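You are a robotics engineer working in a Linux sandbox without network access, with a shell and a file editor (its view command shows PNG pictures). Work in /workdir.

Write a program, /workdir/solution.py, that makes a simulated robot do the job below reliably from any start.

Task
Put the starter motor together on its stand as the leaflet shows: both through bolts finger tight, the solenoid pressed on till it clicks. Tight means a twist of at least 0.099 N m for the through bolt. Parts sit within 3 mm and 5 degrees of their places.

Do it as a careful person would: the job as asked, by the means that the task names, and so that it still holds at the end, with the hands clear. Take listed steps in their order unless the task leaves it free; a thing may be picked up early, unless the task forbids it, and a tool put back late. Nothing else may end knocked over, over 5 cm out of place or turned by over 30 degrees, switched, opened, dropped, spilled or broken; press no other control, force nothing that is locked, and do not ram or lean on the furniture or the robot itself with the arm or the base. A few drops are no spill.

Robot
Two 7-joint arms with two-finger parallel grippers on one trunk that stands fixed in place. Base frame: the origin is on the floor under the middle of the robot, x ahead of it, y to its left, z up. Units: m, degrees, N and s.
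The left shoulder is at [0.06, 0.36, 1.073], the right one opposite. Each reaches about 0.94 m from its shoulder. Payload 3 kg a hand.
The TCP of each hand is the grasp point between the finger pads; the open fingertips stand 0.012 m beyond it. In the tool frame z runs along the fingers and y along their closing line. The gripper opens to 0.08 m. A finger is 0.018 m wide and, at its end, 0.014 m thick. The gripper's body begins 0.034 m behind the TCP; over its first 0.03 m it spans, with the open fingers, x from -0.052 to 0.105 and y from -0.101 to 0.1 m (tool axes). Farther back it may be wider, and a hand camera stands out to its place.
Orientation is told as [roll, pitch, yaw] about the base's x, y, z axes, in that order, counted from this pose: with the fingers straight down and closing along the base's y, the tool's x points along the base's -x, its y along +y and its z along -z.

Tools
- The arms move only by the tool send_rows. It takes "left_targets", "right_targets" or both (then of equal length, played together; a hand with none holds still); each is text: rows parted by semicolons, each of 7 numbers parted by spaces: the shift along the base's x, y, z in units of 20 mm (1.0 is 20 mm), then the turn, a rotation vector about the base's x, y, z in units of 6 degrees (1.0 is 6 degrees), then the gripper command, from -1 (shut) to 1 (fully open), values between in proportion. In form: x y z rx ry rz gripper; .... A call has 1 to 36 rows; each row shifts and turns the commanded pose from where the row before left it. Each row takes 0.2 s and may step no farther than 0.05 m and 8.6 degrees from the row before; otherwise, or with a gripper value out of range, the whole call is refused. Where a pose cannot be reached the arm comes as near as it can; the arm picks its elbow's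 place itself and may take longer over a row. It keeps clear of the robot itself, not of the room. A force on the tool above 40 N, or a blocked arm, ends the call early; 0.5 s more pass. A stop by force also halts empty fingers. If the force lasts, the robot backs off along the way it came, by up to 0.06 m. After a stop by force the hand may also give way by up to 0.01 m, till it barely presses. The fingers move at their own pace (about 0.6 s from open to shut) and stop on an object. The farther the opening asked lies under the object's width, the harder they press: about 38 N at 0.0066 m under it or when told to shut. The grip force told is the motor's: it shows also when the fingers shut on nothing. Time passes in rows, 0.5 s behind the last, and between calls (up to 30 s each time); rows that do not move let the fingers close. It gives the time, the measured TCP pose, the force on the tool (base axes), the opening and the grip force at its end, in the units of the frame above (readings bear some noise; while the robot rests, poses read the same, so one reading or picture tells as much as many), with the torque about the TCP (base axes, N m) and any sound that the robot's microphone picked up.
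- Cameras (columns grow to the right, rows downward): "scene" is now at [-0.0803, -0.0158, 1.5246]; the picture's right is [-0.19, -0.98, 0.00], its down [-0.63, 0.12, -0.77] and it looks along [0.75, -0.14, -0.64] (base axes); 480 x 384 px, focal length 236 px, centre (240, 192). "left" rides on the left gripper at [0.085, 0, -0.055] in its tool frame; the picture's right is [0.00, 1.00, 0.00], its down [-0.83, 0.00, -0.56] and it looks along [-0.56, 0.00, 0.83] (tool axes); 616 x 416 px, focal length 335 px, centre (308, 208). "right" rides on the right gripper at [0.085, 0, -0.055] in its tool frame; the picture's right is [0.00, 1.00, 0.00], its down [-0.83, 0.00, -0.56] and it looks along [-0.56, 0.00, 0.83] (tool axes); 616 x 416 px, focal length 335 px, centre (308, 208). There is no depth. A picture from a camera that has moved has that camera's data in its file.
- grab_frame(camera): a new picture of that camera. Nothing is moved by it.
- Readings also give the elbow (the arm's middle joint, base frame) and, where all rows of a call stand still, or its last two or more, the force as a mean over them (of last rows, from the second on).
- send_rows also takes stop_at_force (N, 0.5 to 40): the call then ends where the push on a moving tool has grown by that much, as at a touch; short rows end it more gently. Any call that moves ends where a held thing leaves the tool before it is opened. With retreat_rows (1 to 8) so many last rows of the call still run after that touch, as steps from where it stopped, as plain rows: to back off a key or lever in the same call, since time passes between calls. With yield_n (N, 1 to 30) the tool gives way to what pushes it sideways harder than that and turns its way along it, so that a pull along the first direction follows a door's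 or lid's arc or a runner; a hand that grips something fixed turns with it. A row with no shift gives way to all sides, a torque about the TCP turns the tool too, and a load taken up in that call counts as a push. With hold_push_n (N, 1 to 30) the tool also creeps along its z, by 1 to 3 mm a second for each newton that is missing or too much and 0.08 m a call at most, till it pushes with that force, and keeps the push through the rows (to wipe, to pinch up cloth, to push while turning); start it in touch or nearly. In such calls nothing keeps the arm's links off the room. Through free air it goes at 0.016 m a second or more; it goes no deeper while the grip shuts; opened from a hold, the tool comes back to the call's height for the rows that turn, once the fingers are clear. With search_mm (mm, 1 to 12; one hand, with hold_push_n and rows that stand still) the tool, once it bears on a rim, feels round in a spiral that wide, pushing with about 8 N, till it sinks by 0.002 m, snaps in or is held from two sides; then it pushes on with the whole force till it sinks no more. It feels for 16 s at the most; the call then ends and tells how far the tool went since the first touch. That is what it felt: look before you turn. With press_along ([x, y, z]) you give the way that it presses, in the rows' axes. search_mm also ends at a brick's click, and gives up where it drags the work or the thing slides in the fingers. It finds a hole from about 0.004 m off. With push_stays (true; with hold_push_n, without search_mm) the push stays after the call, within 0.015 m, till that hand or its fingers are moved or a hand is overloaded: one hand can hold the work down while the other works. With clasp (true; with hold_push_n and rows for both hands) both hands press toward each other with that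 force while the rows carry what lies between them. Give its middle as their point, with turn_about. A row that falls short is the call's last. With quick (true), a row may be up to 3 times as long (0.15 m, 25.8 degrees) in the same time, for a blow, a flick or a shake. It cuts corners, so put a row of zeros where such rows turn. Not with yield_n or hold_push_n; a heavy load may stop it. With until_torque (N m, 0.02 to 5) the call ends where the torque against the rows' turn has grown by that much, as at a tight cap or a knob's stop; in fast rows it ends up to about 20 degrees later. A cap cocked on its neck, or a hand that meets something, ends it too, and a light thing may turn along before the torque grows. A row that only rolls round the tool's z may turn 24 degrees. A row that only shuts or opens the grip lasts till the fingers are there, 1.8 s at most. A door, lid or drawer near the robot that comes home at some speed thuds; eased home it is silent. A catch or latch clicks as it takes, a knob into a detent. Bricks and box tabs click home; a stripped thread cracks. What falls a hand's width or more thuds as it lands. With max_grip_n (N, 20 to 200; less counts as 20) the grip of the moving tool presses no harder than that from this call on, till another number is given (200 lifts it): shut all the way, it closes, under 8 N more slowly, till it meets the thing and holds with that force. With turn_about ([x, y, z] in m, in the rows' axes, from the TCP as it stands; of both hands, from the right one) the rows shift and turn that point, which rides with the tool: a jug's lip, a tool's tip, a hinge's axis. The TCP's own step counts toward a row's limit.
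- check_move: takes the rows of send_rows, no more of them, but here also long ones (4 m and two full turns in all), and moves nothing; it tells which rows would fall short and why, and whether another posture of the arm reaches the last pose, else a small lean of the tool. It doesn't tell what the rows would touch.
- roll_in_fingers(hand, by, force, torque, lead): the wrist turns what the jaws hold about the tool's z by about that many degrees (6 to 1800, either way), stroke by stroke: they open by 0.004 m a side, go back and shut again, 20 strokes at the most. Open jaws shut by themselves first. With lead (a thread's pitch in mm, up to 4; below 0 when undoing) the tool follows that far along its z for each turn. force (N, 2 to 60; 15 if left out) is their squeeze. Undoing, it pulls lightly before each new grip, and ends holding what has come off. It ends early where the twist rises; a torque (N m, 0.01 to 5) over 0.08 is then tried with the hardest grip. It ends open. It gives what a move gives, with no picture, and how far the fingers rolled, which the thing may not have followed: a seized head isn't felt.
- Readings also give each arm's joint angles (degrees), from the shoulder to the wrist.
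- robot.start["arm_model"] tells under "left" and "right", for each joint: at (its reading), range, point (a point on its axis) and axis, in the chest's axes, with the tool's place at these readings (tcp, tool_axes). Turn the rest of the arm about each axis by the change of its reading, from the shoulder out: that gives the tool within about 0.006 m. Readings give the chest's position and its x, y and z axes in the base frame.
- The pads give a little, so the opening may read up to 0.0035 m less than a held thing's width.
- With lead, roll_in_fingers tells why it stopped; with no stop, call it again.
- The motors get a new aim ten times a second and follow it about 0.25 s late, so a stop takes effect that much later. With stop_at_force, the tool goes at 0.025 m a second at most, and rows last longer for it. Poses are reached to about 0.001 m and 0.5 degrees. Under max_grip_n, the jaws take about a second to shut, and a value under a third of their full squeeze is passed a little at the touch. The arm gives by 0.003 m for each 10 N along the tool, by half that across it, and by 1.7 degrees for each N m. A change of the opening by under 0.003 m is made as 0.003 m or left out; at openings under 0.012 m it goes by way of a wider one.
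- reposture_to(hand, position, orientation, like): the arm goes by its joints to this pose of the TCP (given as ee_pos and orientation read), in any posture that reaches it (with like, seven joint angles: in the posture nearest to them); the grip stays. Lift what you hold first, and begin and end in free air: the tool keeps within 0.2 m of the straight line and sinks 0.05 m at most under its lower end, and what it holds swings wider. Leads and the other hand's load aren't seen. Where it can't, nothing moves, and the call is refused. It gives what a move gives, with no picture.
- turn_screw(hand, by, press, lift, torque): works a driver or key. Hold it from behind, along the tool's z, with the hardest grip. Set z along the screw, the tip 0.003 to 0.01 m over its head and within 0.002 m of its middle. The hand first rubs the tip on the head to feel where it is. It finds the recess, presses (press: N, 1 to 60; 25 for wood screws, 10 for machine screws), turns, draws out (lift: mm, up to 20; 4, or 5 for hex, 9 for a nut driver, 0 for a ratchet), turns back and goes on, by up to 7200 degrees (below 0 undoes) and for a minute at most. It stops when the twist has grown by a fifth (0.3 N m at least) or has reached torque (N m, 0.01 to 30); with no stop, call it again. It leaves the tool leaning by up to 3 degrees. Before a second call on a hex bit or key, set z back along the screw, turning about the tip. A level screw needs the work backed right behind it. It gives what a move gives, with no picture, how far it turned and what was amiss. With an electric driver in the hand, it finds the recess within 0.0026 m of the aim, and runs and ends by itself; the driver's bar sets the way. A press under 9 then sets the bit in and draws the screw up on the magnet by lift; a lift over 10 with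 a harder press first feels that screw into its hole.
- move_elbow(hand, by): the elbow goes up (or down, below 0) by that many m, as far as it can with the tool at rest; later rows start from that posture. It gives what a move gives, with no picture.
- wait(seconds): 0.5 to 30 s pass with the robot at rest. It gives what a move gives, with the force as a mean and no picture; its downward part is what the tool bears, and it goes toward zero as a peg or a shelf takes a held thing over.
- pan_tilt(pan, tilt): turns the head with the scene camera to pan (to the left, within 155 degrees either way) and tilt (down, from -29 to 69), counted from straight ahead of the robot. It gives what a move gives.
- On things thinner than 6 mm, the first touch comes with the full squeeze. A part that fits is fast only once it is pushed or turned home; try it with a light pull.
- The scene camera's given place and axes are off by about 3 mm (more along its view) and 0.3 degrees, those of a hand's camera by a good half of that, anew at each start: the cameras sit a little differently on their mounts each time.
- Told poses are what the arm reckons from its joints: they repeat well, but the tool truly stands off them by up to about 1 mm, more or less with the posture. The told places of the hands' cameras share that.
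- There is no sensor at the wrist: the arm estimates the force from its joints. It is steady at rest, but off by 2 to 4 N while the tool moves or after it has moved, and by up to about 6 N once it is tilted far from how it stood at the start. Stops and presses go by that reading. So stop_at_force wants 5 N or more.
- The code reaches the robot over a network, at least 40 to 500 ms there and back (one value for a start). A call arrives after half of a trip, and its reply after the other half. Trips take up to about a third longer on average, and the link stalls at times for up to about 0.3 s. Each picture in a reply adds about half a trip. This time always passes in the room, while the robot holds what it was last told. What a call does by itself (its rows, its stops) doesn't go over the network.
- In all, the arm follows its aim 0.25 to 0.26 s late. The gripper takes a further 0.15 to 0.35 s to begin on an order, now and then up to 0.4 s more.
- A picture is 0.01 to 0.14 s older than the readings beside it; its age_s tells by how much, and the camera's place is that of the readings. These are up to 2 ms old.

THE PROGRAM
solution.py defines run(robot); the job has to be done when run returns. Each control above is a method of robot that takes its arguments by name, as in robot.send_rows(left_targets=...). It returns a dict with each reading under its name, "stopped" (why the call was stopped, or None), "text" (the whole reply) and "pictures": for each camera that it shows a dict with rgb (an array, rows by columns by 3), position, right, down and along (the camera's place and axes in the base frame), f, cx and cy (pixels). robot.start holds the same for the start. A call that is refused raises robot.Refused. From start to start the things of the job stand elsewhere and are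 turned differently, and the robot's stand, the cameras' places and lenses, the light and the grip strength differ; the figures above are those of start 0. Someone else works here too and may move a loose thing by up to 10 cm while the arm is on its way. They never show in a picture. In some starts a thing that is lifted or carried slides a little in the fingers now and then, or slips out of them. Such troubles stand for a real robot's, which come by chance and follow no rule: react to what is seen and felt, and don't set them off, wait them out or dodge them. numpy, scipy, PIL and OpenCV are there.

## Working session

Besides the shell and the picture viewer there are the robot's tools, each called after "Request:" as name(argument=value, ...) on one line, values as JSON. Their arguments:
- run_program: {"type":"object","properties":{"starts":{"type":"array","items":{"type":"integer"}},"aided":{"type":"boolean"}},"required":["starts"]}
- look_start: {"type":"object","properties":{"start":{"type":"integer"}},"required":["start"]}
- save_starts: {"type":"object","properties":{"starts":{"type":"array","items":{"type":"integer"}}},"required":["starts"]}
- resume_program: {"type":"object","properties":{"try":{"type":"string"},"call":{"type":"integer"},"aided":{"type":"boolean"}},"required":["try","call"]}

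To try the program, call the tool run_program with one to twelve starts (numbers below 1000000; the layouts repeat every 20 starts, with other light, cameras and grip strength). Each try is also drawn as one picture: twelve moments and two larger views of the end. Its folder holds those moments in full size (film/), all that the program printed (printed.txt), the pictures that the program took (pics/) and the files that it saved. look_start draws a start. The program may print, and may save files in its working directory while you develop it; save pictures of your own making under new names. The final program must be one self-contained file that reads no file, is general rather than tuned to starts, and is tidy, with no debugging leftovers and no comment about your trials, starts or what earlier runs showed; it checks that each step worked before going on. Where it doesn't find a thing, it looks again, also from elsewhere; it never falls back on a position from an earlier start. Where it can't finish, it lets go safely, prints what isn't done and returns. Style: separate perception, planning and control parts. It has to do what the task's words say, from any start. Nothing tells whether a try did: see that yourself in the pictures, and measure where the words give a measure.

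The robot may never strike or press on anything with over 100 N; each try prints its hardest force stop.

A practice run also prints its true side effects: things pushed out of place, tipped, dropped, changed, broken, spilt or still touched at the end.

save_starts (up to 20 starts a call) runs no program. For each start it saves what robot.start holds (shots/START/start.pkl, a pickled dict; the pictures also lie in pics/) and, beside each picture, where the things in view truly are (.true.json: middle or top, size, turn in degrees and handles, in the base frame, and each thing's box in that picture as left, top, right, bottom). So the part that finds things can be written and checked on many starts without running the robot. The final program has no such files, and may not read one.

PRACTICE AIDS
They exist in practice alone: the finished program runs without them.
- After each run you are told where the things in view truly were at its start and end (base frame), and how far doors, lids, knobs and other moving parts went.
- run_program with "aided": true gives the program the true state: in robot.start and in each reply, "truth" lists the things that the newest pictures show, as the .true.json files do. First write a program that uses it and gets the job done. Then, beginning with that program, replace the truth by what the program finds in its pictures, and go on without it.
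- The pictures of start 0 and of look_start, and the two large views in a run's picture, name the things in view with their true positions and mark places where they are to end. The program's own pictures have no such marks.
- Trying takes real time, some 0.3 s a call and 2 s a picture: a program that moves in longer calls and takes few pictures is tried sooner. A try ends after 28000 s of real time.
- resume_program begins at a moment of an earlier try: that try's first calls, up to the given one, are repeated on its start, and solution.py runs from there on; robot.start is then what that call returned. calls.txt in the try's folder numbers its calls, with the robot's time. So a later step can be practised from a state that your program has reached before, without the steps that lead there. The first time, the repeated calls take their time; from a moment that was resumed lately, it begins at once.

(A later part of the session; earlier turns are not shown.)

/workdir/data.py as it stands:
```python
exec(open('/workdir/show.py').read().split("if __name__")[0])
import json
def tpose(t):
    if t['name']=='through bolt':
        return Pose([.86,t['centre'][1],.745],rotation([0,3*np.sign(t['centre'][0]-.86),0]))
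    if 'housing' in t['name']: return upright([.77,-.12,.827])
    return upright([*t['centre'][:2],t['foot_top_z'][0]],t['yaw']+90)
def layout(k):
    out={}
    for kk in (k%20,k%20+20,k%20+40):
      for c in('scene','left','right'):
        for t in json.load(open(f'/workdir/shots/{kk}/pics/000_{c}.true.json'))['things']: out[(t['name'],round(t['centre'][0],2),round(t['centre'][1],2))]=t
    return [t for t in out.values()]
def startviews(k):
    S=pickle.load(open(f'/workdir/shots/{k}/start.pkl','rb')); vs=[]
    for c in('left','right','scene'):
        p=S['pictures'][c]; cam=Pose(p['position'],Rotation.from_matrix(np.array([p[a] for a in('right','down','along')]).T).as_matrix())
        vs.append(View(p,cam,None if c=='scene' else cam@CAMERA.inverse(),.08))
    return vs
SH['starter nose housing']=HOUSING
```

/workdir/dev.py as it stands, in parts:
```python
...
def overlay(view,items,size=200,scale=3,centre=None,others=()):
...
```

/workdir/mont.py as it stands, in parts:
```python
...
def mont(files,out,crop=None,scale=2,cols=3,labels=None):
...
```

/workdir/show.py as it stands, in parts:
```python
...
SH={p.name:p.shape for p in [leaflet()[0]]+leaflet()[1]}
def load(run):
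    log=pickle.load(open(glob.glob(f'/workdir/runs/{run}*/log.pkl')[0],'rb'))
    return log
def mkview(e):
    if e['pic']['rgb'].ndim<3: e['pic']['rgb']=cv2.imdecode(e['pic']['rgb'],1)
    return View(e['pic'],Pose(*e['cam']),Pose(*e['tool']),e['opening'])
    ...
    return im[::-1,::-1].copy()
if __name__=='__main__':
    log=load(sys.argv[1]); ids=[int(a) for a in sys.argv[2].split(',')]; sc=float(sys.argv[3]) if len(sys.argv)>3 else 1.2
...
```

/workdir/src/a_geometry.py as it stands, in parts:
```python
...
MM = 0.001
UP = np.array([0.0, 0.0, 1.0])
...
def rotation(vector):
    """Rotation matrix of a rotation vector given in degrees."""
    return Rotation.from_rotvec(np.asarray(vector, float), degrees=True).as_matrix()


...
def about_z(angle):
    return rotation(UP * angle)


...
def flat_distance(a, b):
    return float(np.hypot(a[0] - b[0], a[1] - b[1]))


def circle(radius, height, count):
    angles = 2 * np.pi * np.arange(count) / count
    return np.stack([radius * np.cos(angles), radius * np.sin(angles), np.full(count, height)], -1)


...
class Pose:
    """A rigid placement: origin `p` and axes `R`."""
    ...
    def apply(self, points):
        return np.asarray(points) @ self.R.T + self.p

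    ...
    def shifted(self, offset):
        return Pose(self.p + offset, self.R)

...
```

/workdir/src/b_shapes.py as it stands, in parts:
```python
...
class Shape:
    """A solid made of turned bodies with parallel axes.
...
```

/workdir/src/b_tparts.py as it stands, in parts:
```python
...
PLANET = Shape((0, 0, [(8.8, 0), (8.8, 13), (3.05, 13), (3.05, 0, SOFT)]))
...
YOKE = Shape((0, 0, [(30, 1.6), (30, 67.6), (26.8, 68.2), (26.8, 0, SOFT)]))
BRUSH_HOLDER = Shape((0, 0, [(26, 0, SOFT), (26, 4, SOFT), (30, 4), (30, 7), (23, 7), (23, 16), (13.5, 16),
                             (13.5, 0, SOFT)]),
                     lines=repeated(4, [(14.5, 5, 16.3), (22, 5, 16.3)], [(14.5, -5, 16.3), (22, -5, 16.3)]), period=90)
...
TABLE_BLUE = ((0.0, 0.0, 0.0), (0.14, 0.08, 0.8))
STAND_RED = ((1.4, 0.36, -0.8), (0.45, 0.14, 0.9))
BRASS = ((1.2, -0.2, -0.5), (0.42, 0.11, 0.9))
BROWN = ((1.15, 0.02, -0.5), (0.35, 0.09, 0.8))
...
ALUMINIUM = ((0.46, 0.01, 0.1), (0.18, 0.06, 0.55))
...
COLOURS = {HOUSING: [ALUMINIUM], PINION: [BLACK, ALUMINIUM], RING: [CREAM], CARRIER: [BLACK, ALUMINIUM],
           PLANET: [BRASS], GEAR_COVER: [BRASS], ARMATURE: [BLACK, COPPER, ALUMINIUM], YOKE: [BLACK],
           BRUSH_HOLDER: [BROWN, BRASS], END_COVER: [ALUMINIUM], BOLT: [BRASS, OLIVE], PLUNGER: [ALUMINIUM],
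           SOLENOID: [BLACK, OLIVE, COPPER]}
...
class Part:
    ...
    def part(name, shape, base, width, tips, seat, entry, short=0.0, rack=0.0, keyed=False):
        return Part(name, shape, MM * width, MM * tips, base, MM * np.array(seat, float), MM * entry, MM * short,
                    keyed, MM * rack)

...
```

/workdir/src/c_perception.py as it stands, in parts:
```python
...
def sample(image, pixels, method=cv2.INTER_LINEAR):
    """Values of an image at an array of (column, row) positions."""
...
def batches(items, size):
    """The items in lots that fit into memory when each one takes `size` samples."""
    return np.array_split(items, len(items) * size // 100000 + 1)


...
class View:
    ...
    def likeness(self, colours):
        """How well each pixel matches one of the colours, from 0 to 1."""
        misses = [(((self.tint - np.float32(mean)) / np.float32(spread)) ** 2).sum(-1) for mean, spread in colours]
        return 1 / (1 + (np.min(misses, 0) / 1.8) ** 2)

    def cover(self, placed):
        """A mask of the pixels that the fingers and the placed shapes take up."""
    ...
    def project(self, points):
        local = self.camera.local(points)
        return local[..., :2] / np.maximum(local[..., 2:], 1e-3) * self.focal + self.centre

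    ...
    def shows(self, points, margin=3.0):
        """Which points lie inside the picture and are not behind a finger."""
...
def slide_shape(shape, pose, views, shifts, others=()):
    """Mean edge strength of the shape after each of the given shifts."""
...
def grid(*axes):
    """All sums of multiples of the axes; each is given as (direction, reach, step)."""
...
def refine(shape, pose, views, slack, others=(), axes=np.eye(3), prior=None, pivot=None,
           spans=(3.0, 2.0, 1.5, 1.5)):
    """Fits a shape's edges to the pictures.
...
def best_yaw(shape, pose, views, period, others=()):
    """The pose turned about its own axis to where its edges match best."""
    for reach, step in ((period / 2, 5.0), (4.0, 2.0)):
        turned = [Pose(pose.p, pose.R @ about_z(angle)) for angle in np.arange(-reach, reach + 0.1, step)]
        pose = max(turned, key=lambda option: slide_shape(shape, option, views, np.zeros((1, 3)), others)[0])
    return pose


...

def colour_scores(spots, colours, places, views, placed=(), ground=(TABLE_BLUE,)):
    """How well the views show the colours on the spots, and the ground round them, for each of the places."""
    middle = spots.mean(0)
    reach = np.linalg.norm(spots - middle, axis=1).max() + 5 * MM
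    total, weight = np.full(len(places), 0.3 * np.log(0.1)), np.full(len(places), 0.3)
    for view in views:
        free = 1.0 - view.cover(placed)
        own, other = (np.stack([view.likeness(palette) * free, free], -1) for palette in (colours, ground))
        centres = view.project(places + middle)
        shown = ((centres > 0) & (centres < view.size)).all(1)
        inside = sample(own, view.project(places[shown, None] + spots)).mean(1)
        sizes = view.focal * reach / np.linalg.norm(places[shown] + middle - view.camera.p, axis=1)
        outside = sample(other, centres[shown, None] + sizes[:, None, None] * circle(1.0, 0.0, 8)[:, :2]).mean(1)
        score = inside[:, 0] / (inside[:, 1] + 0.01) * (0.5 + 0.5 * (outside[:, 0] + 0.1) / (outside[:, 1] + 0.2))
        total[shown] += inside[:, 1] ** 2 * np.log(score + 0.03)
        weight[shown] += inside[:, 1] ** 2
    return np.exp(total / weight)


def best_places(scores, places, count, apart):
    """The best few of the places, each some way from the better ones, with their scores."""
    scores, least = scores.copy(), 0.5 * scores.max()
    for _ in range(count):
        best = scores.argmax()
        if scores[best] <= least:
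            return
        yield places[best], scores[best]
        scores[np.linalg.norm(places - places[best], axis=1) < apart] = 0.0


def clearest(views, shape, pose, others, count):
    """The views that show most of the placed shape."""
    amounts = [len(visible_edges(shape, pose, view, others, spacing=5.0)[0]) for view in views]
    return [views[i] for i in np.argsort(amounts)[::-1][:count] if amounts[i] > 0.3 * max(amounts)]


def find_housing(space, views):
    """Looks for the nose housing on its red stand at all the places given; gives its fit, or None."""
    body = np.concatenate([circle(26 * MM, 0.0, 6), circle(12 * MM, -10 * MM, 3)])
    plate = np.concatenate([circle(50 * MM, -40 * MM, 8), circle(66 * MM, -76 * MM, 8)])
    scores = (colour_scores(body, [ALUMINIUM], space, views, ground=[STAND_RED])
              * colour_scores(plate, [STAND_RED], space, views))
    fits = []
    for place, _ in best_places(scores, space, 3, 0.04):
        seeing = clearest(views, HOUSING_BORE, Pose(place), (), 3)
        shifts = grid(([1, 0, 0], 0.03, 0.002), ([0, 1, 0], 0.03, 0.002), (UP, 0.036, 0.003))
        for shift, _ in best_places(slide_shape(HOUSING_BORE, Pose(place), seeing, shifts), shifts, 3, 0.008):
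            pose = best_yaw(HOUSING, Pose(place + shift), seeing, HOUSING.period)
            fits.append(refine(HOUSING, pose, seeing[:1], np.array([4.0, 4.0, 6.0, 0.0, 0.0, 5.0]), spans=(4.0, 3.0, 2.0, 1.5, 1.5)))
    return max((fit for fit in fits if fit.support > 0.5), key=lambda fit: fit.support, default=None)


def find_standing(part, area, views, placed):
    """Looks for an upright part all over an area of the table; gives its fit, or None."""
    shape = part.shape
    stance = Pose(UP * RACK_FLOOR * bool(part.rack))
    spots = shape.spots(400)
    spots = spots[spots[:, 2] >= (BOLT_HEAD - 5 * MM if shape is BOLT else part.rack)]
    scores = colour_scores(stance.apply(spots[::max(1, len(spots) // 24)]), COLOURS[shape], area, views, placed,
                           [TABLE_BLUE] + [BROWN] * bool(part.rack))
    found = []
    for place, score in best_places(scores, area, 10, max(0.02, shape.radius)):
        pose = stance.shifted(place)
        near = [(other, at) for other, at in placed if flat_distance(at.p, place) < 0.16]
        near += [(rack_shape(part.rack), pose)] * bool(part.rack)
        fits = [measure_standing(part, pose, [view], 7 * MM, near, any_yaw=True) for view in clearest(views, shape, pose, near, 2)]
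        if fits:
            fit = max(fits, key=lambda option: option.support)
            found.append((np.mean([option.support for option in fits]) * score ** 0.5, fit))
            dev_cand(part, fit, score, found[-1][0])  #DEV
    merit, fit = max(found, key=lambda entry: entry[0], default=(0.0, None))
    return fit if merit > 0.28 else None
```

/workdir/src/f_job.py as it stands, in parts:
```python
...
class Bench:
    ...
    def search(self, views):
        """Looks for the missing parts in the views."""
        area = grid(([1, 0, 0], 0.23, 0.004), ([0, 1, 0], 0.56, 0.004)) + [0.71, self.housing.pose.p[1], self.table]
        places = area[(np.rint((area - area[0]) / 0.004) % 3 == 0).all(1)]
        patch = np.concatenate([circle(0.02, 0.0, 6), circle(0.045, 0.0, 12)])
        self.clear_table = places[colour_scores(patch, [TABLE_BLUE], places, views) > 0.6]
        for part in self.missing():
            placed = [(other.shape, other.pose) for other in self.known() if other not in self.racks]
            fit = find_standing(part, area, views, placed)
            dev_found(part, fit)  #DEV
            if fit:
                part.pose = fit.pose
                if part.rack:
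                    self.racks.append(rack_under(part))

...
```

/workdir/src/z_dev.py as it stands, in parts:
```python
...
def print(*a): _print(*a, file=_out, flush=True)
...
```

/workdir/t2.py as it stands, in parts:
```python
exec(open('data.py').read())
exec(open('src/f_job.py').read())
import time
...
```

```bash
cd /workdir
python3 - <<'E'
import pickle,glob
R={}
for d in sorted(glob.glob('runs/020*')):
    for i,c in enumerate(pickle.load(open(d+'/cases.pkl','rb'))):
        R.setdefault(c['name'],[]).append('%s.%d:%d%s'%(d[-2:],i,c['truth']['tilt'],'*' if c['truth']['foot_top_z'][0]>.744 else ''))
for k,v in R.items(): print(k,' '.join(v))
print(c['truth'])
E
grep -hE "^(no plan|not there|setback|LOST|Trace|END)" runs/020*/out.txt | sort | uniq -c; grep -B1 -hE "^(no plan)" runs/020*/out.txt | grep == ; grep -B12 -hE "^not there" runs/020*/out.txt | grep ==
```

```text
solenoid 21.0:0 27.3:90 35.13:90 36.2:63* 37.6:90 38.9:48*
through bolt 21.1:88 21.7:88 27.2:88 27.4:88 35.2:88 35.10:88 36.0:98 36.6:98 37.5:88 37.7:91 38.7:88 38.12:88
ring gear 21.2:0 35.7:0 36.3:0 37.1:0 38.10:7
planet gear 21.3:90 21.6:0 21.10:180 35.4:0 35.9:90 36.9:180 36.11:90 36.12:0* 37.8:90 38.1:90 38.2:0
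field yoke 21.4:90 27.0:90 35.8:0 36.10:0 37.2:0 38.3:0
solenoid plunger 21.5:90 27.1:90 35.11:90 36.5:90 37.10:90 38.8:90
gear cover 21.8:24 35.0:0 36.8:0 37.4:25 38.6:0
pinion drive 21.9:180 35.1:67 37.0:90 38.11:117
end cover 35.3:0 36.4:0 38.4:180
planet carrier 35.5:78 37.3:83 38.0:78
armature 35.6:90 36.7:90 37.9:90 38.5:89
brush holder 35.12:0 36.1:0
{'name': 'through bolt', 'centre': [0.664, -0.341, 0.745], 'size': [0.016, 0.016, 0.135], 'yaw': -134.0, 'tilt': 88, 'foot_top_z': [0.733, 0.758]}
      1 END real 1030 calls 480 views 141
      1 END real 1042 calls 503 views 149
      1 END real 797 calls 410 views 122
      1 END real 826 calls 381 views 111
      1 END real 905 calls 428 views 129
      1 END real 938 calls 484 views 144
      6 LOST
      5 no plan
     11 not there
      3 setback it slipped out of the fingers
      1 setback the jaws did not close on it
===== armature
===== end cover
===== planet gear
===== planet gear
===== planet gear
===== planet carrier
===== end cover
===== brush holder
===== gear cover
===== ring gear
===== planet gear
===== pinion drive
===== planet gear
===== brush holder
===== end cover
===== brush holder
```

```bash
cd /workdir && cat > cases.py <<'E'
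exec(open('/workdir/show.py').read().split("if __name__")[0])
LOGS={}
def case(tag):
    r,i=tag.split('.'); d=glob.glob(f'/workdir/runs/02[0-9]_start{r}/cases.pkl')[0]; c=pickle.load(open(d,'rb'))[int(i)]
    if LOGS.get('r')!=r: LOGS.update(r=r,log=pickle.load(open(d.replace('cases','log'),'rb')))
    c['vs']=[mkview(dict(e,pic=dict(e['pic']))) for e in LOGS['log'][c['views'][0]:c['views'][1]]]
    c['C']=np.array(c['truth']['centre']); return c
def crop(v,C,half=.05,items=(),px=250):
    size=2*half*v.focal/np.linalg.norm(C-v.camera.p)
    return cv2.resize(overlay(v,items,size=size,scale=px/size,centre=v.project(C)),(px,px))
def alltags(): return ['%s.%d'%(d.split('start')[1].split('/')[0],i) for d in sorted(glob.glob('/workdir/runs/020*/cases.pkl')) for i in range(len(pickle.load(open(d,'rb'))))]
if __name__=='__main__':
    ims=[];lab=[]
    for t in sys.argv[1:]:
        c=case(t); s=SH[c['name']]
        for v in (c['vs'][6:]*3)[:3]: ims.append(crop(v,c['C'],1.2*np.hypot(s.radius,s.height/2))); lab.append(t)
    mont(ims,'v/a.png',None,1,6,lab)
E
python3 cases.py 21.4 21.5 21.8 21.9 35.8 35.13 37.0 37.3 38.4 36.7
```

```text
(no output)
```

View /workdir/v/a.png

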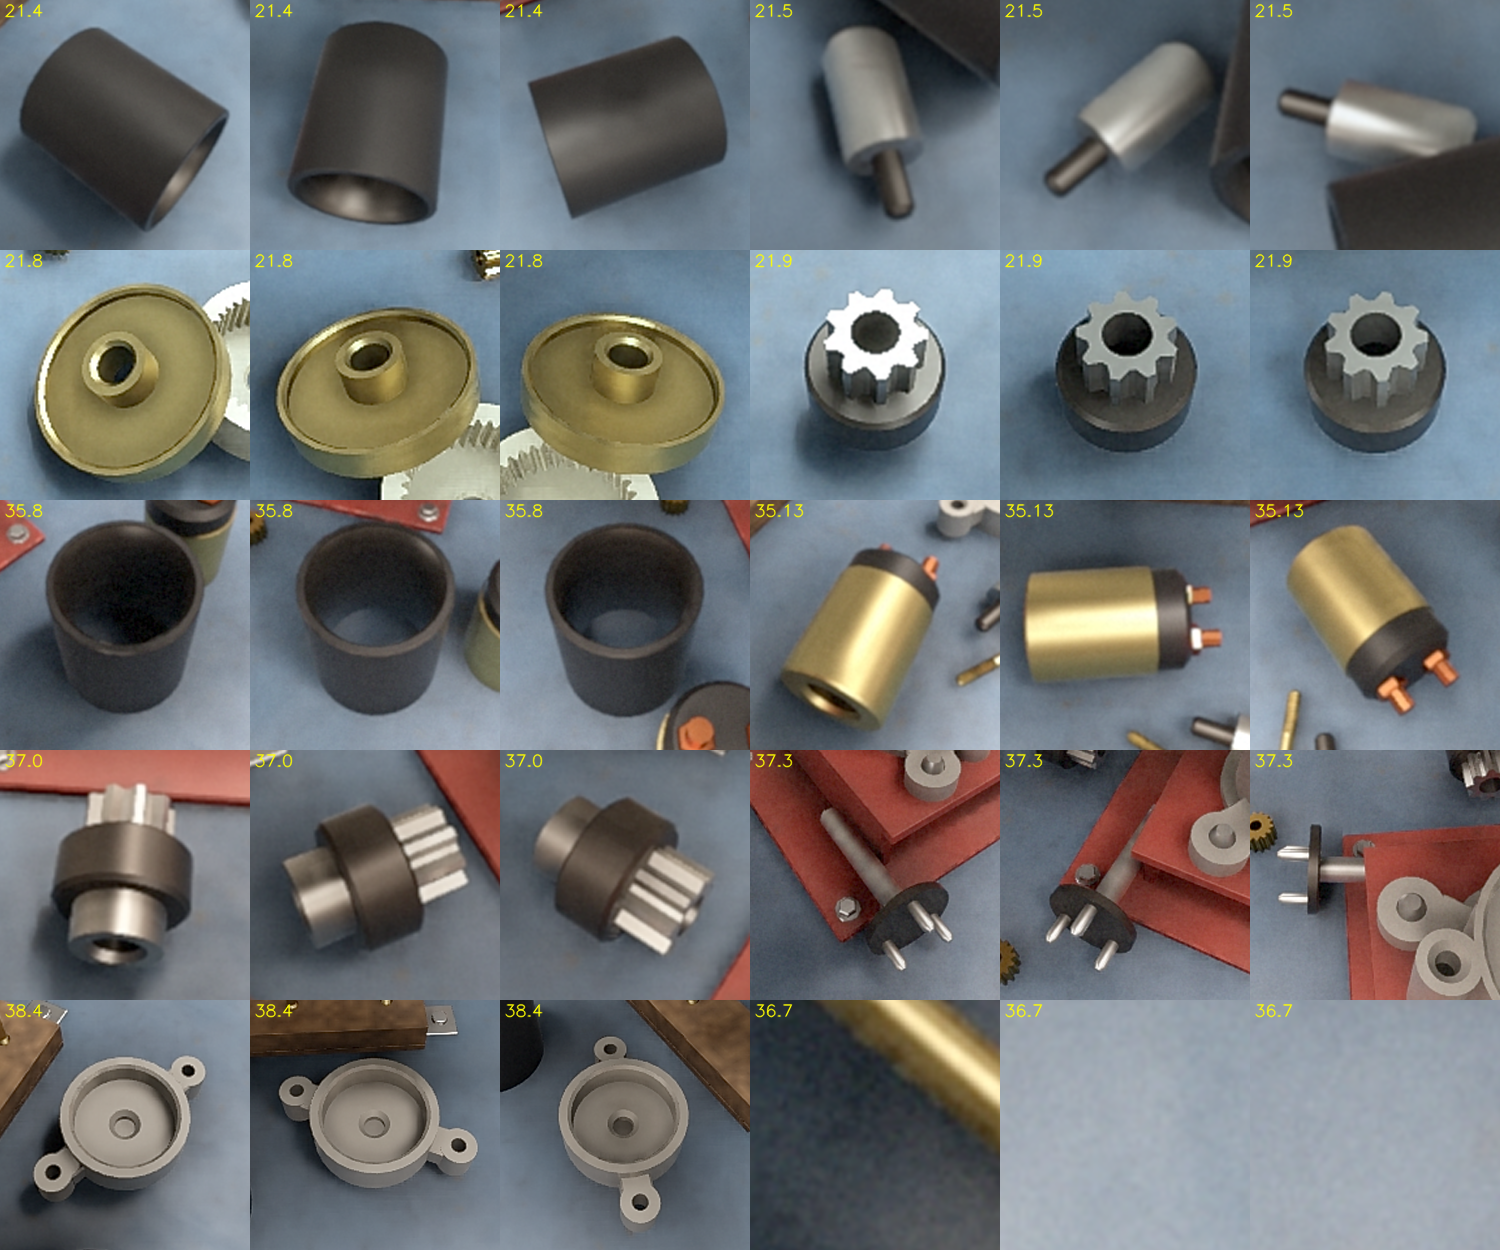

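```bash
cd /workdir && cat > t9.py <<'E'
exec(open('data.py').read())
for d in ('020_start35','020_start36'):
    print([t for e in load(d) for t in e['truth'] if t['name']=='leaflet'][:1])
ims=[];lab=[]
for d in sorted(glob.glob('runs/018*/log.pkl')+glob.glob('runs/020*/log.pkl')):
    log=pickle.load(open(d,'rb')); 
    if len(log)<9: continue
    n=3 if 'start7/' not in d else 3
    vs=[mkview(e) for e in log[0:9]]
    area=grid(([1,0,0],.14,.002),([0,1,0],.40,.002))+[.94,0,.74]
    out=[]
    for v in (vs[0],vs[4]):
        im=sample(v.rgb,v.project(area)).reshape(141,401,3)[::-1,::-1,::-1].astype('u1').copy(); out.append(im)
        t=sample(v.tint,v.project(area)).reshape(-1,3); 
    ims+=out; lab+=[d[5:16]]*2
    if 'start9/' in d:
        v=vs[4]; px=v.project(grid(([1,0,0],.015,.002),([0,1,0],.1,.002))+[.925,.0,.74]); t=sample(v.tint,px); print(np.percentile(t,[10,50,90],axis=0).round(2))
mont(ims[:24],'v/a.png',None,1,4,lab)
E
python3 t9.py
```

```text
[{'name': 'leaflet', 'centre': [1.027, -0.021, 0.873], 'size': [0.42, 0.193, 0.265], 'yaw': -87.0, 'tilt': 0, 'foot_top_z': [0.74, 1.005]}]
[{'name': 'leaflet', 'centre': [1.059, 0.103, 0.873], 'size': [0.42, 0.193, 0.265], 'yaw': -78.0, 'tilt': 0, 'foot_top_z': [0.74, 1.005]}]
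[[ 0.43 -0.01 -0.77]
 [ 0.46 -0.   -0.18]
 [ 0.59  0.01  0.73]]
```

View /workdir/v/a.png

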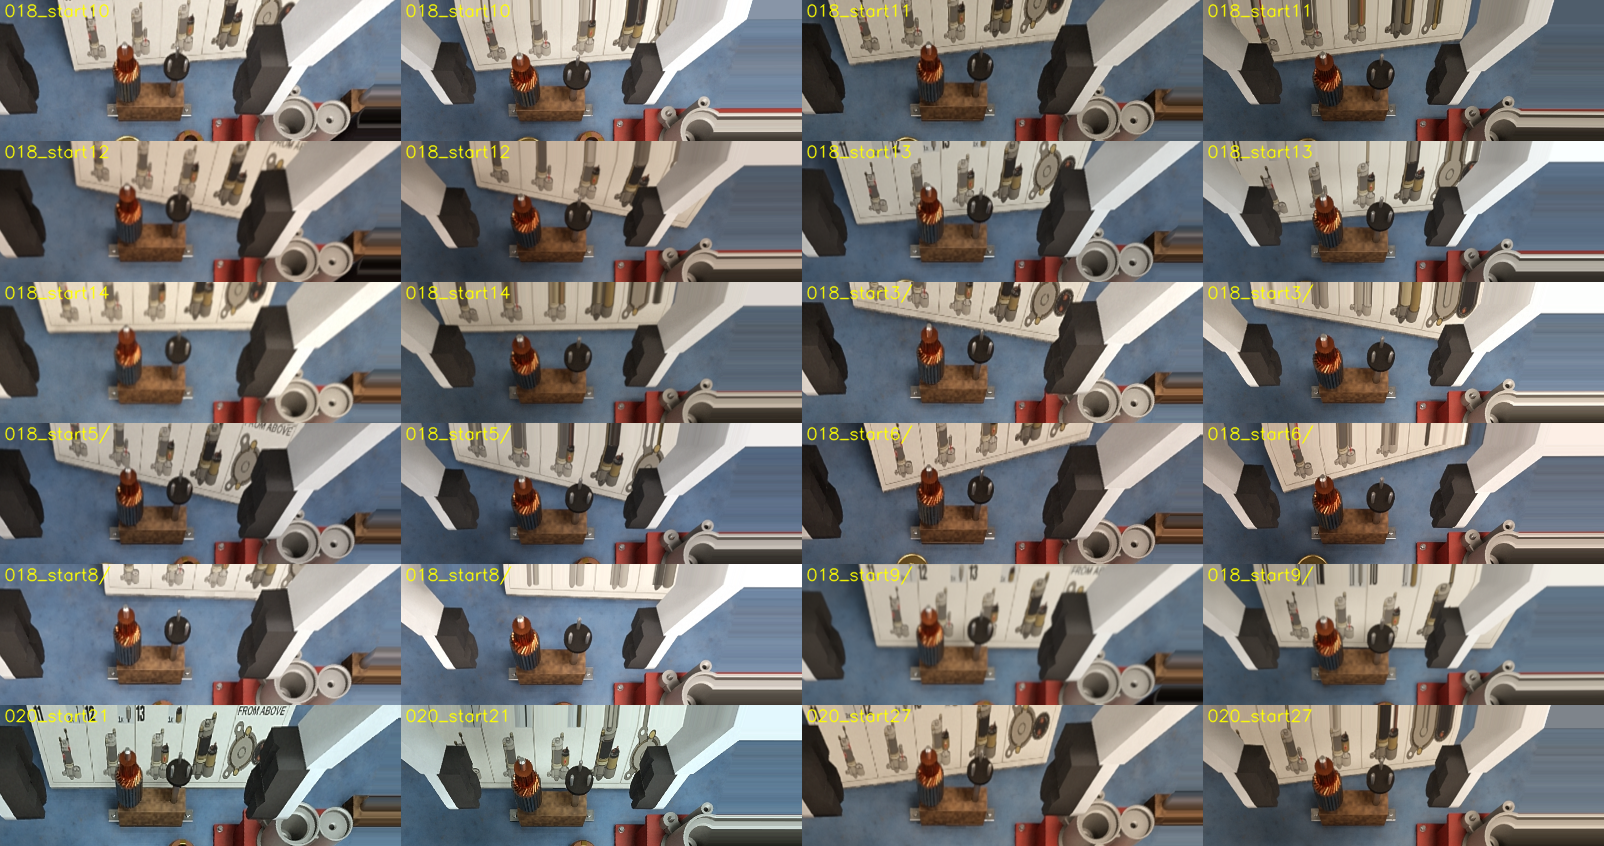

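```bash
cd /workdir && cp -r src src_ctx3 && python3 - <<'E'
s=open('src/c_perception.py').read()
i=s.index('def colour_scores('); j=s.index('def best_places(')
new='''class Colouring:
    """Where some views show certain colours; what the fingers and the placed shapes take up does not count."""

    def __init__(self, views, colours, placed=(), ground=(TABLE_BLUE,)):
        self.maps = []
        for view in views:
            free = 1.0 - view.cover(placed)
            own, other = view.likeness(colours), view.likeness(ground)
            self.maps.append((view, np.stack([own * free, other * free, free], -1)))

    def blobs(self, spots, places, reach=None):
        """For each place: how well the colours show on the spots, and the ground on a ring round them."""
        middle = spots.mean(0)
        reach = reach or np.linalg.norm(spots - middle, axis=1).max() + 5 * MM
        total, weight = np.full(len(places), 0.3 * np.log(0.1)), np.full(len(places), 0.3)
        for view, layers in self.maps:
            centres = view.project(places + middle)
            for shown in batches(np.flatnonzero(((centres > 0) & (centres < view.size)).all(1)), len(spots) + 8):
                own, _, seen = sample(layers, view.project(places[shown, None] + spots)).mean(1).T
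                sizes = view.focal * reach / np.linalg.norm(places[shown] + middle - view.camera.p, axis=1)
                ring = centres[shown, None] + sizes[:, None, None] * circle(1.0, 0.0, 8)[:, :2]
                _, ground, free = sample(layers, ring).mean(1).T
                total[shown] += seen ** 2 * np.log(own / (seen + 0.01) * (0.5 + 0.5 * (ground + 0.1) / (free + 0.2)) + 0.03)
                weight[shown] += seen ** 2
        return np.exp(total / weight)

    def filled(self, clouds):
        """For each cloud of points: how far it lies on the colours and off the ground in all views."""
        total, weight = 0.0, 0.0
        for view, layers in self.maps:
            own, ground, seen = np.moveaxis(sample(layers, view.project(clouds)), -1, 0)
            total, weight = total + 0.5 * own + 0.5 * (seen - ground), weight + seen
        return (((total + 0.1) / (weight + 0.3)) ** 2).mean(-1)


'''
s=s[:i]+new+s[j:]
s=s.replace('''    scores = (colour_scores(body, [ALUMINIUM], space, views, ground=[STAND_RED])
              * colour_scores(plate, [STAND_RED], space, views))''','''    scores = Colouring(views, [ALUMINIUM], ground=[STAND_RED]).blobs(body, space) * Colouring(views, [STAND_RED]).blobs(plate, space)''')
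s=s.replace('''    scores = colour_scores(stance.apply(spots[::max(1, len(spots) // 24)]), COLOURS[shape], area, views, placed,
                           [TABLE_BLUE] + [BROWN] * bool(part.rack))''','''    colouring = Colouring(views, COLOURS[shape], placed, [TABLE_BLUE] + [BROWN] * bool(part.rack))
    scores = colouring.blobs(stance.apply(spots[::max(1, len(spots) // 24)]), area)''')
s+='''

def coloured_poses(shape, place, colouring, table, count=16):
    """Poses near a place in which the shape lies well on its colours, found by a swarm of random trials."""
    random = np.random.default_rng(0)
    spots = shape.spots(48) - shape.middle
    size = np.linalg.norm(spots, axis=1).max()
    centres, turns = np.tile(place, (count, 1)), Rotation.random(count, random_state=0).as_matrix()
    for spread in (1.0, 0.6, 0.4, 0.3, 0.2, 0.14, 0.1, 0.07, 0.05, 0.03):
        steps = random.normal(size=(2, count, 150, 3)) * spread * random.random((count, 150, 1))
        steps[:, :, 0] = 0.0
        tried = Rotation.from_rotvec(steps[0].reshape(-1, 3)).as_matrix().reshape(count, -1, 3, 3) @ turns[:, None]
        middles = centres[:, None] + steps[1] * size * 0.6
        clouds = spots @ np.swapaxes(tried, -1, -2)
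        middles[..., 2] = np.maximum(middles[..., 2], table + 1.5 * MM - clouds[..., 2].min(-1))
        scores = colouring.filled(middles[:, :, None] + clouds)
        best = np.arange(count), scores.argmax(1)
        centres, turns, scores = middles[best], tried[best], scores[best]
    poses = []
    for i in np.argsort(-scores):
        if scores[i] > 0.75 * scores.max() and all(
                abs(turns[i, :, 2] @ pose.R[:, 2]) < 0.97 or np.linalg.norm(pose.apply(shape.middle) - centres[i]) > 0.25 * size
                for pose in poses):
            poses.append(Pose(centres[i], turns[i]) @ Pose(-shape.middle))
    return poses


def flipped(shape, pose):
    """The pose with the shape's ends exchanged."""
    return pose @ Pose(2 * shape.middle, rotation([180.0, 0.0, 0.0]))


def measure_loose(shape, pose, views, others=(), reach=5 * MM):
    """Fits a part that may lie any way up, from a rough pose."""
    step = 1.5 * min(np.linalg.norm(pose.apply(shape.middle) - view.camera.p) / view.focal for view in views)
    shifts = grid((pose.R[:, 0], reach / 2, step), (pose.R[:, 1], reach / 2, step), (pose.R[:, 2], reach, step))
    pose = pose.shifted(shifts[slide_shape(shape, pose, views, shifts, others).argmax()])
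    slack = np.array([3.0, 3.0, 3.0, 8.0, 8.0, 8.0])
    pose = refine(shape, pose, views, slack, others, spans=(6.0, 4.0, 3.0, 2.0)).pose
    if shape.period:
        pose = best_yaw(shape, pose, views, shape.period, others)
    return refine(shape, pose, views, slack, others)


def find_fallen(shape, space, views, placed, table, count):
    """Looks for a part in any attitude at so many of the places; gives its fits with their merits, best first."""
    colouring = Colouring(views, COLOURS[shape], placed, [TABLE_BLUE, STAND_RED])
    core = min(shape.radius, shape.height / 2, 0.02) / 2 * np.concatenate([np.eye(3), -np.eye(3)])
    scores = colouring.blobs(core, space, max(shape.radius, min(shape.height / 2, 0.04)) + 0.008)
    found = []
    for place, _ in best_places(scores, space, count, 0.03):
        near = [(other, at) for other, at in placed if flat_distance(at.p, place) < 0.16]
        poses = coloured_poses(shape, place, colouring, table)[:4]
        seeing = clearest(views, shape, poses[0], near, 3)
        for pose in poses + [flipped(shape, pose) for pose in poses] if seeing else ():
            fit = measure_loose(shape, pose, seeing, near)
            found.append((fit.support * colouring.filled(fit.pose.apply(shape.spots(100))) ** 0.5, fit))
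    return sorted(found, key=lambda entry: -entry[0])
'''
open('src/c_perception.py','w').write(s)
s=open('src/f_job.py').read()
s=s.replace("colour_scores(patch, [TABLE_BLUE], places, views)","Colouring(views, [TABLE_BLUE]).blobs(patch, places)")
open('src/f_job.py','w').write(s)
E
cat > t10.py <<'E'
exec(open('cases.py').read().split("if __name__")[0])
import time
mode=sys.argv[1]; tags=sys.argv[2:] or alltags()
if tags[0] in('even','odd'): tags=alltags()[tags[0]=='odd'::2]
ims=[];lab=[]
for tag in tags:
    c=case(tag); s=SH[c['name']]; C=c['C']
    if C[2]<.7: continue
    placed=[(SH[n],Pose(p,R)) for n,p,R in c['known'] if n!='rack' and (n=='nose housing' or any(t['name']==n and flat_distance(t['centre'],p)<.008 for t in c['all']))]
    for t in c['all']:
        if t['name'] in SH and np.linalg.norm(t['centre']-C)>.005 and not any(flat_distance(t['centre'],p.p)<.008 for _,p in placed) and (mode=='far' and np.linalg.norm(t['centre']-C)>.06):
            r=max(t['size'])*500; placed.append((Shape((0,0,[(0,-5),(r,-5),(r,5),(0,5)])),Pose(t['centre'])))
    t0=time.time()
    if mode=='far':
        space=np.concatenate([grid(([1,0,0],.21,.005),([0,1,0],.45,.005),(UP,.018,.009))+[.71,-.12,.764],grid(([1,0,0],.07,.007),([0,1,0],.1,.007),(UP,.09,.01))+[.77,-.13,.88]])
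        vs=c['vs'][:6]; F=find_fallen(s,space,vs,placed,.74,5)
    else:
        vs=c['vs'][6:]; F=find_fallen(s,grid(*[(a,.012,.004) for a in np.eye(3)])+C+[.003,-.002,.004],vs,placed,.74,1)
    if not F: print(tag,c['name'],'NONE'); continue
    m,f=F[0]; e=np.linalg.norm(f.pose.apply(s.middle)-C)*1e3
    alt=[(m2,g) for m2,g in F if np.linalg.norm(g.pose.apply(s.middle)-f.pose.apply(s.middle))>.02 or (mode!='far' and g.pose.R[:,2]@f.pose.R[:,2]<.9)]
    dt=abs(f.pose.tilt-c['truth']['tilt']); dt=min(dt,abs(180-f.pose.tilt-c['truth']['tilt'])) if s in(PLANET,YOKE) else dt
    bad=e>(15 if mode=='far' else 2.5) or (mode!='far' and dt>4)
    print(tag,c['name'][:14],'%.0fs'%(time.time()-t0),'e%.1f tilt %d/%d m%.2f s%.2f'%(e,f.pose.tilt,c['truth']['tilt'],m,f.support),'alt %.2f'%alt[0][0] if alt else '','BAD' if bad else '',flush=True)
    if bad or len(sys.argv)>3:
        for v in (c['vs'][6:]*2)[:2]: ims.append(crop(v,C,1.2*np.hypot(s.radius,s.height/2),[(s,f.pose)])); lab.append(tag)
if ims: mont(ims[:30],'v/%s.png'%(sys.argv[2] if sys.argv[2] in('even','odd') else 'a'),None,1,6,lab)
E
export OMP_NUM_THREADS=1 OPENBLAS_NUM_THREADS=1; (python3 t10.py near even > v/e.txt 2>&1 & python3 t10.py near odd > v/o.txt 2>&1; wait); cat v/e.txt v/o.txt | sort -k2,3
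```

```text
                                               ^
                                               ^
    exec(open('/workdir/show.py').read().split("
    exec(open('/workdir/show.py').read().split("
    ~~~~^^^^^^^^^^^^^^^^^^^^^^^^^^^^^^^^^^^^^^^^^^^^^^^^^
    ~~~~^^^^^^^^^^^^^^^^^^^^^^^^^^^^^^^^^^^^^^^^^^^^^^^^^
  File "/workdir/t10.py", line 1, in <module>
  File "/workdir/t10.py", line 1, in <module>
  File "<string>", line 1
  File "<string>", line 1
Traceback (most recent call last):
Traceback (most recent call last):
SyntaxError: unterminated string literal (detected at line 1)
SyntaxError: unterminated string literal (detected at line 1)
```

```bash
cd /workdir && sed -i '1s/.*/exec(open("cases.py").read().rsplit("if __name__",1)[0])/' t10.py && cat > both.sh <<'E'
#!/bin/bash
export OMP_NUM_THREADS=1 OPENBLAS_NUM_THREADS=1; cd /workdir
python3 $1 $2 even > v/e.txt 2>&1 & python3 $1 $2 odd > v/o.txt 2>&1; wait; cat v/e.txt v/o.txt | sort -k2,3
E
chmod +x both.sh; time ./both.sh t10.py near
```

```text
35.6 armature 1s e1.6 tilt 89/90 m0.50 s0.62 alt 0.36 
37.9 armature 1s e0.9 tilt 90/90 m0.49 s0.61 alt 0.36 
38.5 armature 1s e1.7 tilt 126/89 m0.29 s0.36 alt 0.28 BAD
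35.12 brush holder 3s e47.0 tilt 118/0 m0.23 s0.27 alt 0.22 BAD
36.1 brush holder 2s e0.7 tilt 0/0 m0.65 s0.83 alt 0.62 
35.3 end cover 4s e0.5 tilt 0/0 m0.62 s0.69 alt 0.49 
36.4 end cover 5s e0.5 tilt 0/0 m0.68 s0.77 alt 0.36 
38.4 end cover 4s e3.8 tilt 154/180 m0.33 s0.39 alt 0.30 BAD
21.4 field yoke 2s e0.6 tilt 89/90 m0.53 s0.58 alt 0.49 
27.0 field yoke 2s e0.6 tilt 87/90 m0.57 s0.63 alt 0.26 
35.8 field yoke 2s e6.9 tilt 13/0 m0.21 s0.27 alt 0.19 BAD
36.10 field yoke 2s e8.3 tilt 178/0 m0.24 s0.32 alt 0.21 BAD
37.2 field yoke 2s e1.8 tilt 0/0 m0.52 s0.70 alt 0.27 
38.3 field yoke 2s e0.5 tilt 0/0 m0.63 s0.86 alt 0.57 
21.8 gear cover 2s e5.4 tilt 142/24 m0.37 s0.41 alt 0.35 BAD
35.0 gear cover 2s e0.7 tilt 0/0 m0.63 s0.78 alt 0.45 
36.8 gear cover 2s e1.3 tilt 0/0 m0.67 s0.87 alt 0.43 
37.4 gear cover 2s e0.9 tilt 25/25 m0.62 s0.71 alt 0.59 
38.6 gear cover 1s e8.7 tilt 179/0 m0.67 s0.79 alt 0.65 BAD
21.9 pinion drive 1s e0.5 tilt 179/180 m0.73 s0.85 alt 0.47 
35.1 pinion drive 2s e0.8 tilt 66/67 m0.51 s0.62 alt 0.38 
37.0 pinion drive 1s e0.2 tilt 90/90 m0.52 s0.63 alt 0.38 
35.5 planet carrier 3s e1.1 tilt 77/78 m0.57 s0.67 alt 0.25 
37.3 planet carrier 3s e2.1 tilt 83/83 m0.47 s0.64 alt 0.21 
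38.0 planet carrier 3s e0.5 tilt 77/78 m0.55 s0.65 alt 0.22 
21.10 planet gear 1s e1.1 tilt 79/180 m0.36 s0.45 alt 0.35 BAD
21.3 planet gear 1s e0.7 tilt 152/90 m0.40 s0.54 alt 0.39 BAD
21.6 planet gear 1s e1.5 tilt 92/0 m0.30 s0.37 alt 0.30 BAD
35.4 planet gear 1s e1.3 tilt 102/0 m0.30 s0.36 alt 0.30 BAD
35.9 planet gear 1s e1.0 tilt 137/90 m0.27 s0.37 alt 0.26 BAD
36.11 planet gear 1s e1.2 tilt 85/90 m0.65 s0.79 alt 0.63 BAD
36.12 planet gear 1s e5.2 tilt 71/0 m0.31 s0.42 alt 0.30 BAD
36.9 planet gear 1s e5.2 tilt 114/180 m0.37 s0.48 alt 0.35 BAD
37.8 planet gear 1s e1.4 tilt 87/90 m0.69 s0.85 alt 0.67 
38.1 planet gear 1s e0.8 tilt 90/90 m0.62 s0.81 alt 0.62 
38.2 planet gear 1s e4.5 tilt 115/0 m0.33 s0.40 alt 0.32 BAD
21.2 ring gear 2s e0.4 tilt 0/0 m0.73 s0.90 alt 0.68 
35.7 ring gear 1s e0.5 tilt 0/0 m0.64 s0.80 alt 0.58 
36.3 ring gear 2s e0.9 tilt 0/0 m0.72 s0.90 alt 0.67 
37.1 ring gear 1s e1.3 tilt 0/0 m0.68 s0.84 alt 0.66 
38.10 ring gear 2s e1.7 tilt 138/7 m0.26 s0.33 alt 0.25 BAD
21.0 solenoid 3s e1.1 tilt 0/0 m0.51 s0.60 alt 0.22 
35.13 solenoid 3s e2.5 tilt 106/90 m0.26 s0.38 alt 0.15 BAD
27.3 solenoid 4s e74.1 tilt 70/90 m0.17 s0.20 alt 0.15 BAD
36.2 solenoid 4s e10.9 tilt 130/63 m0.16 s0.27 alt 0.14 BAD
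37.6 solenoid 4s e15.2 tilt 87/90 m0.35 s0.50 alt 0.24 BAD
38.9 solenoid 4s e7.2 tilt 133/48 m0.21 s0.27 alt 0.19 BAD
21.5 solenoid plung 1s e5.7 tilt 119/90 m0.24 s0.31 alt 0.20 BAD
27.1 solenoid plung 1s e1.6 tilt 88/90 m0.49 s0.62 alt 0.26 
35.11 solenoid plung 1s e1.3 tilt 76/90 m0.26 s0.31 alt 0.24 BAD
36.5 solenoid plung 1s e44.8 tilt 124/90 m0.23 s0.26 alt 0.22 BAD
37.10 solenoid plung 1s e6.0 tilt 157/90 m0.33 s0.41 alt 0.25 BAD
38.8 solenoid plung 1s e0.9 tilt 89/90 m0.44 s0.56 alt 0.31 
21.1 through bolt 1s e1.5 tilt 87/88 m0.44 s0.56 alt 0.30 
21.7 through bolt 1s e1.5 tilt 88/88 m0.42 s0.56 alt 0.25 
27.2 through bolt 1s e0.8 tilt 87/88 m0.52 s0.68 alt 0.37 
27.4 through bolt 1s e1.5 tilt 85/88 m0.45 s0.65 alt 0.30 
35.10 through bolt 1s e0.3 tilt 87/88 m0.37 s0.51 alt 0.31 
36.0 through bolt 2s e9.7 tilt 82/98 m0.35 s0.48 alt 0.31 BAD
36.6 through bolt 2s e0.6 tilt 97/98 m0.43 s0.63 alt 0.30 
37.5 through bolt 1s e1.7 tilt 87/88 m0.44 s0.63 alt 0.30 
37.7 through bolt 2s e2.3 tilt 91/91 m0.42 s0.56 alt 0.34 
38.12 through bolt 2s e123.7 tilt 125/88 m0.20 s0.24 alt 0.17 BAD
38.7 through bolt 1s e0.5 tilt 87/88 m0.54 s0.68 alt 0.36 
real	1m9.737s
user	1m58.039s
sys	0m1.335s
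```

```bash
cd /workdir && python3 t10.py near 38.5 35.12 35.8 36.10 21.8 38.6 21.3 35.9 38.10 27.3 37.6 21.5 36.5 37.10 38.12 >/dev/null
```

```text
(no output)
```

View /workdir/v/a.png

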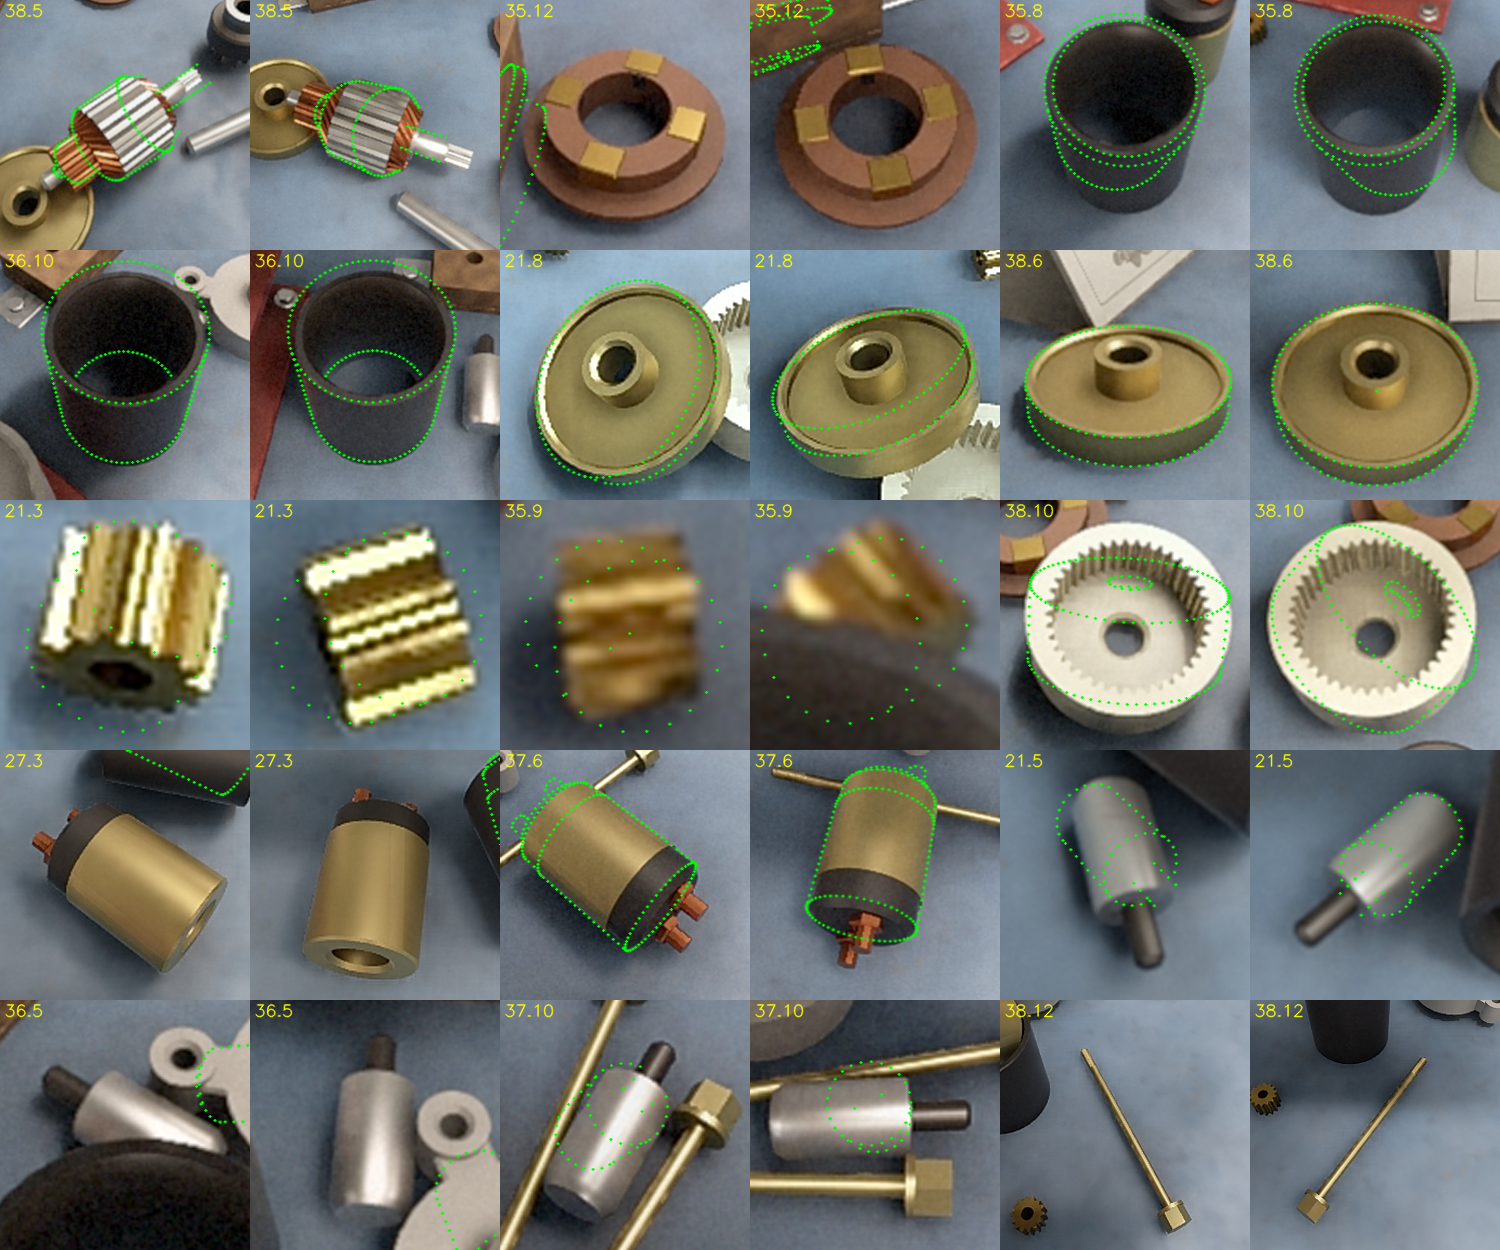

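```bash
cd /workdir && cat > t11.py <<'E'
exec(open("cases.py").read().rsplit("if __name__",1)[0])
ims=[];lab=[]
def best(s,C,vs,tilts):
    F=[]
    for tilt in tilts:
      for az in range(0,360,15):
        R=about_z(az)@rotation([0,tilt,0]) if 5<tilt<175 else rotation([0,tilt,0])@about_z(az)
        p=Pose(C,R)@Pose(-s.middle); F.append((Colouring.filled(col,p.apply(s.spots(100))),p))
    F.sort(key=lambda e:-e[0])
    return max((measure_loose(s,p,vs) for _,p in F[:8]),key=lambda f:f.support)
for tag in sys.argv[1:]:
    if tag=='b':
        vs=[mkview(e) for e in load('018_start12')[66:72]]; s=BRUSH_HOLDER; C=np.array([.661,.16,.748]); vs=[v for v in vs if v.shows(C[None])[0]][:3]; tilt=180
    else:
        c=case(tag); s=SH[c['name']]; C=c['C']; vs=c['vs'][6:]; tilt=c['truth']['tilt']
    col=Colouring(vs,COLOURS[s]+[BRASS]); f=best(s,C,vs,[tilt]); print(tag,round(f.support,2),f.pose.tilt)
    for v in vs[:2]: ims.append(crop(v,C,1.05*np.hypot(s.radius,s.height/2),[(s,f.pose)],px=400)); lab.append(tag)
mont(ims,'v/a.png',None,1,4,lab)
E
python3 t11.py 38.4 b 35.13 37.0 38.8 35.6
```

```text
38.4 0.85 179.56284588450055
b 0.78 178.57219717504924
35.13 0.59 90.78342938359516
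37.0 0.64 90.84662773536226
38.8 0.57 89.9609136815816
35.6 0.63 89.65048099085729
```

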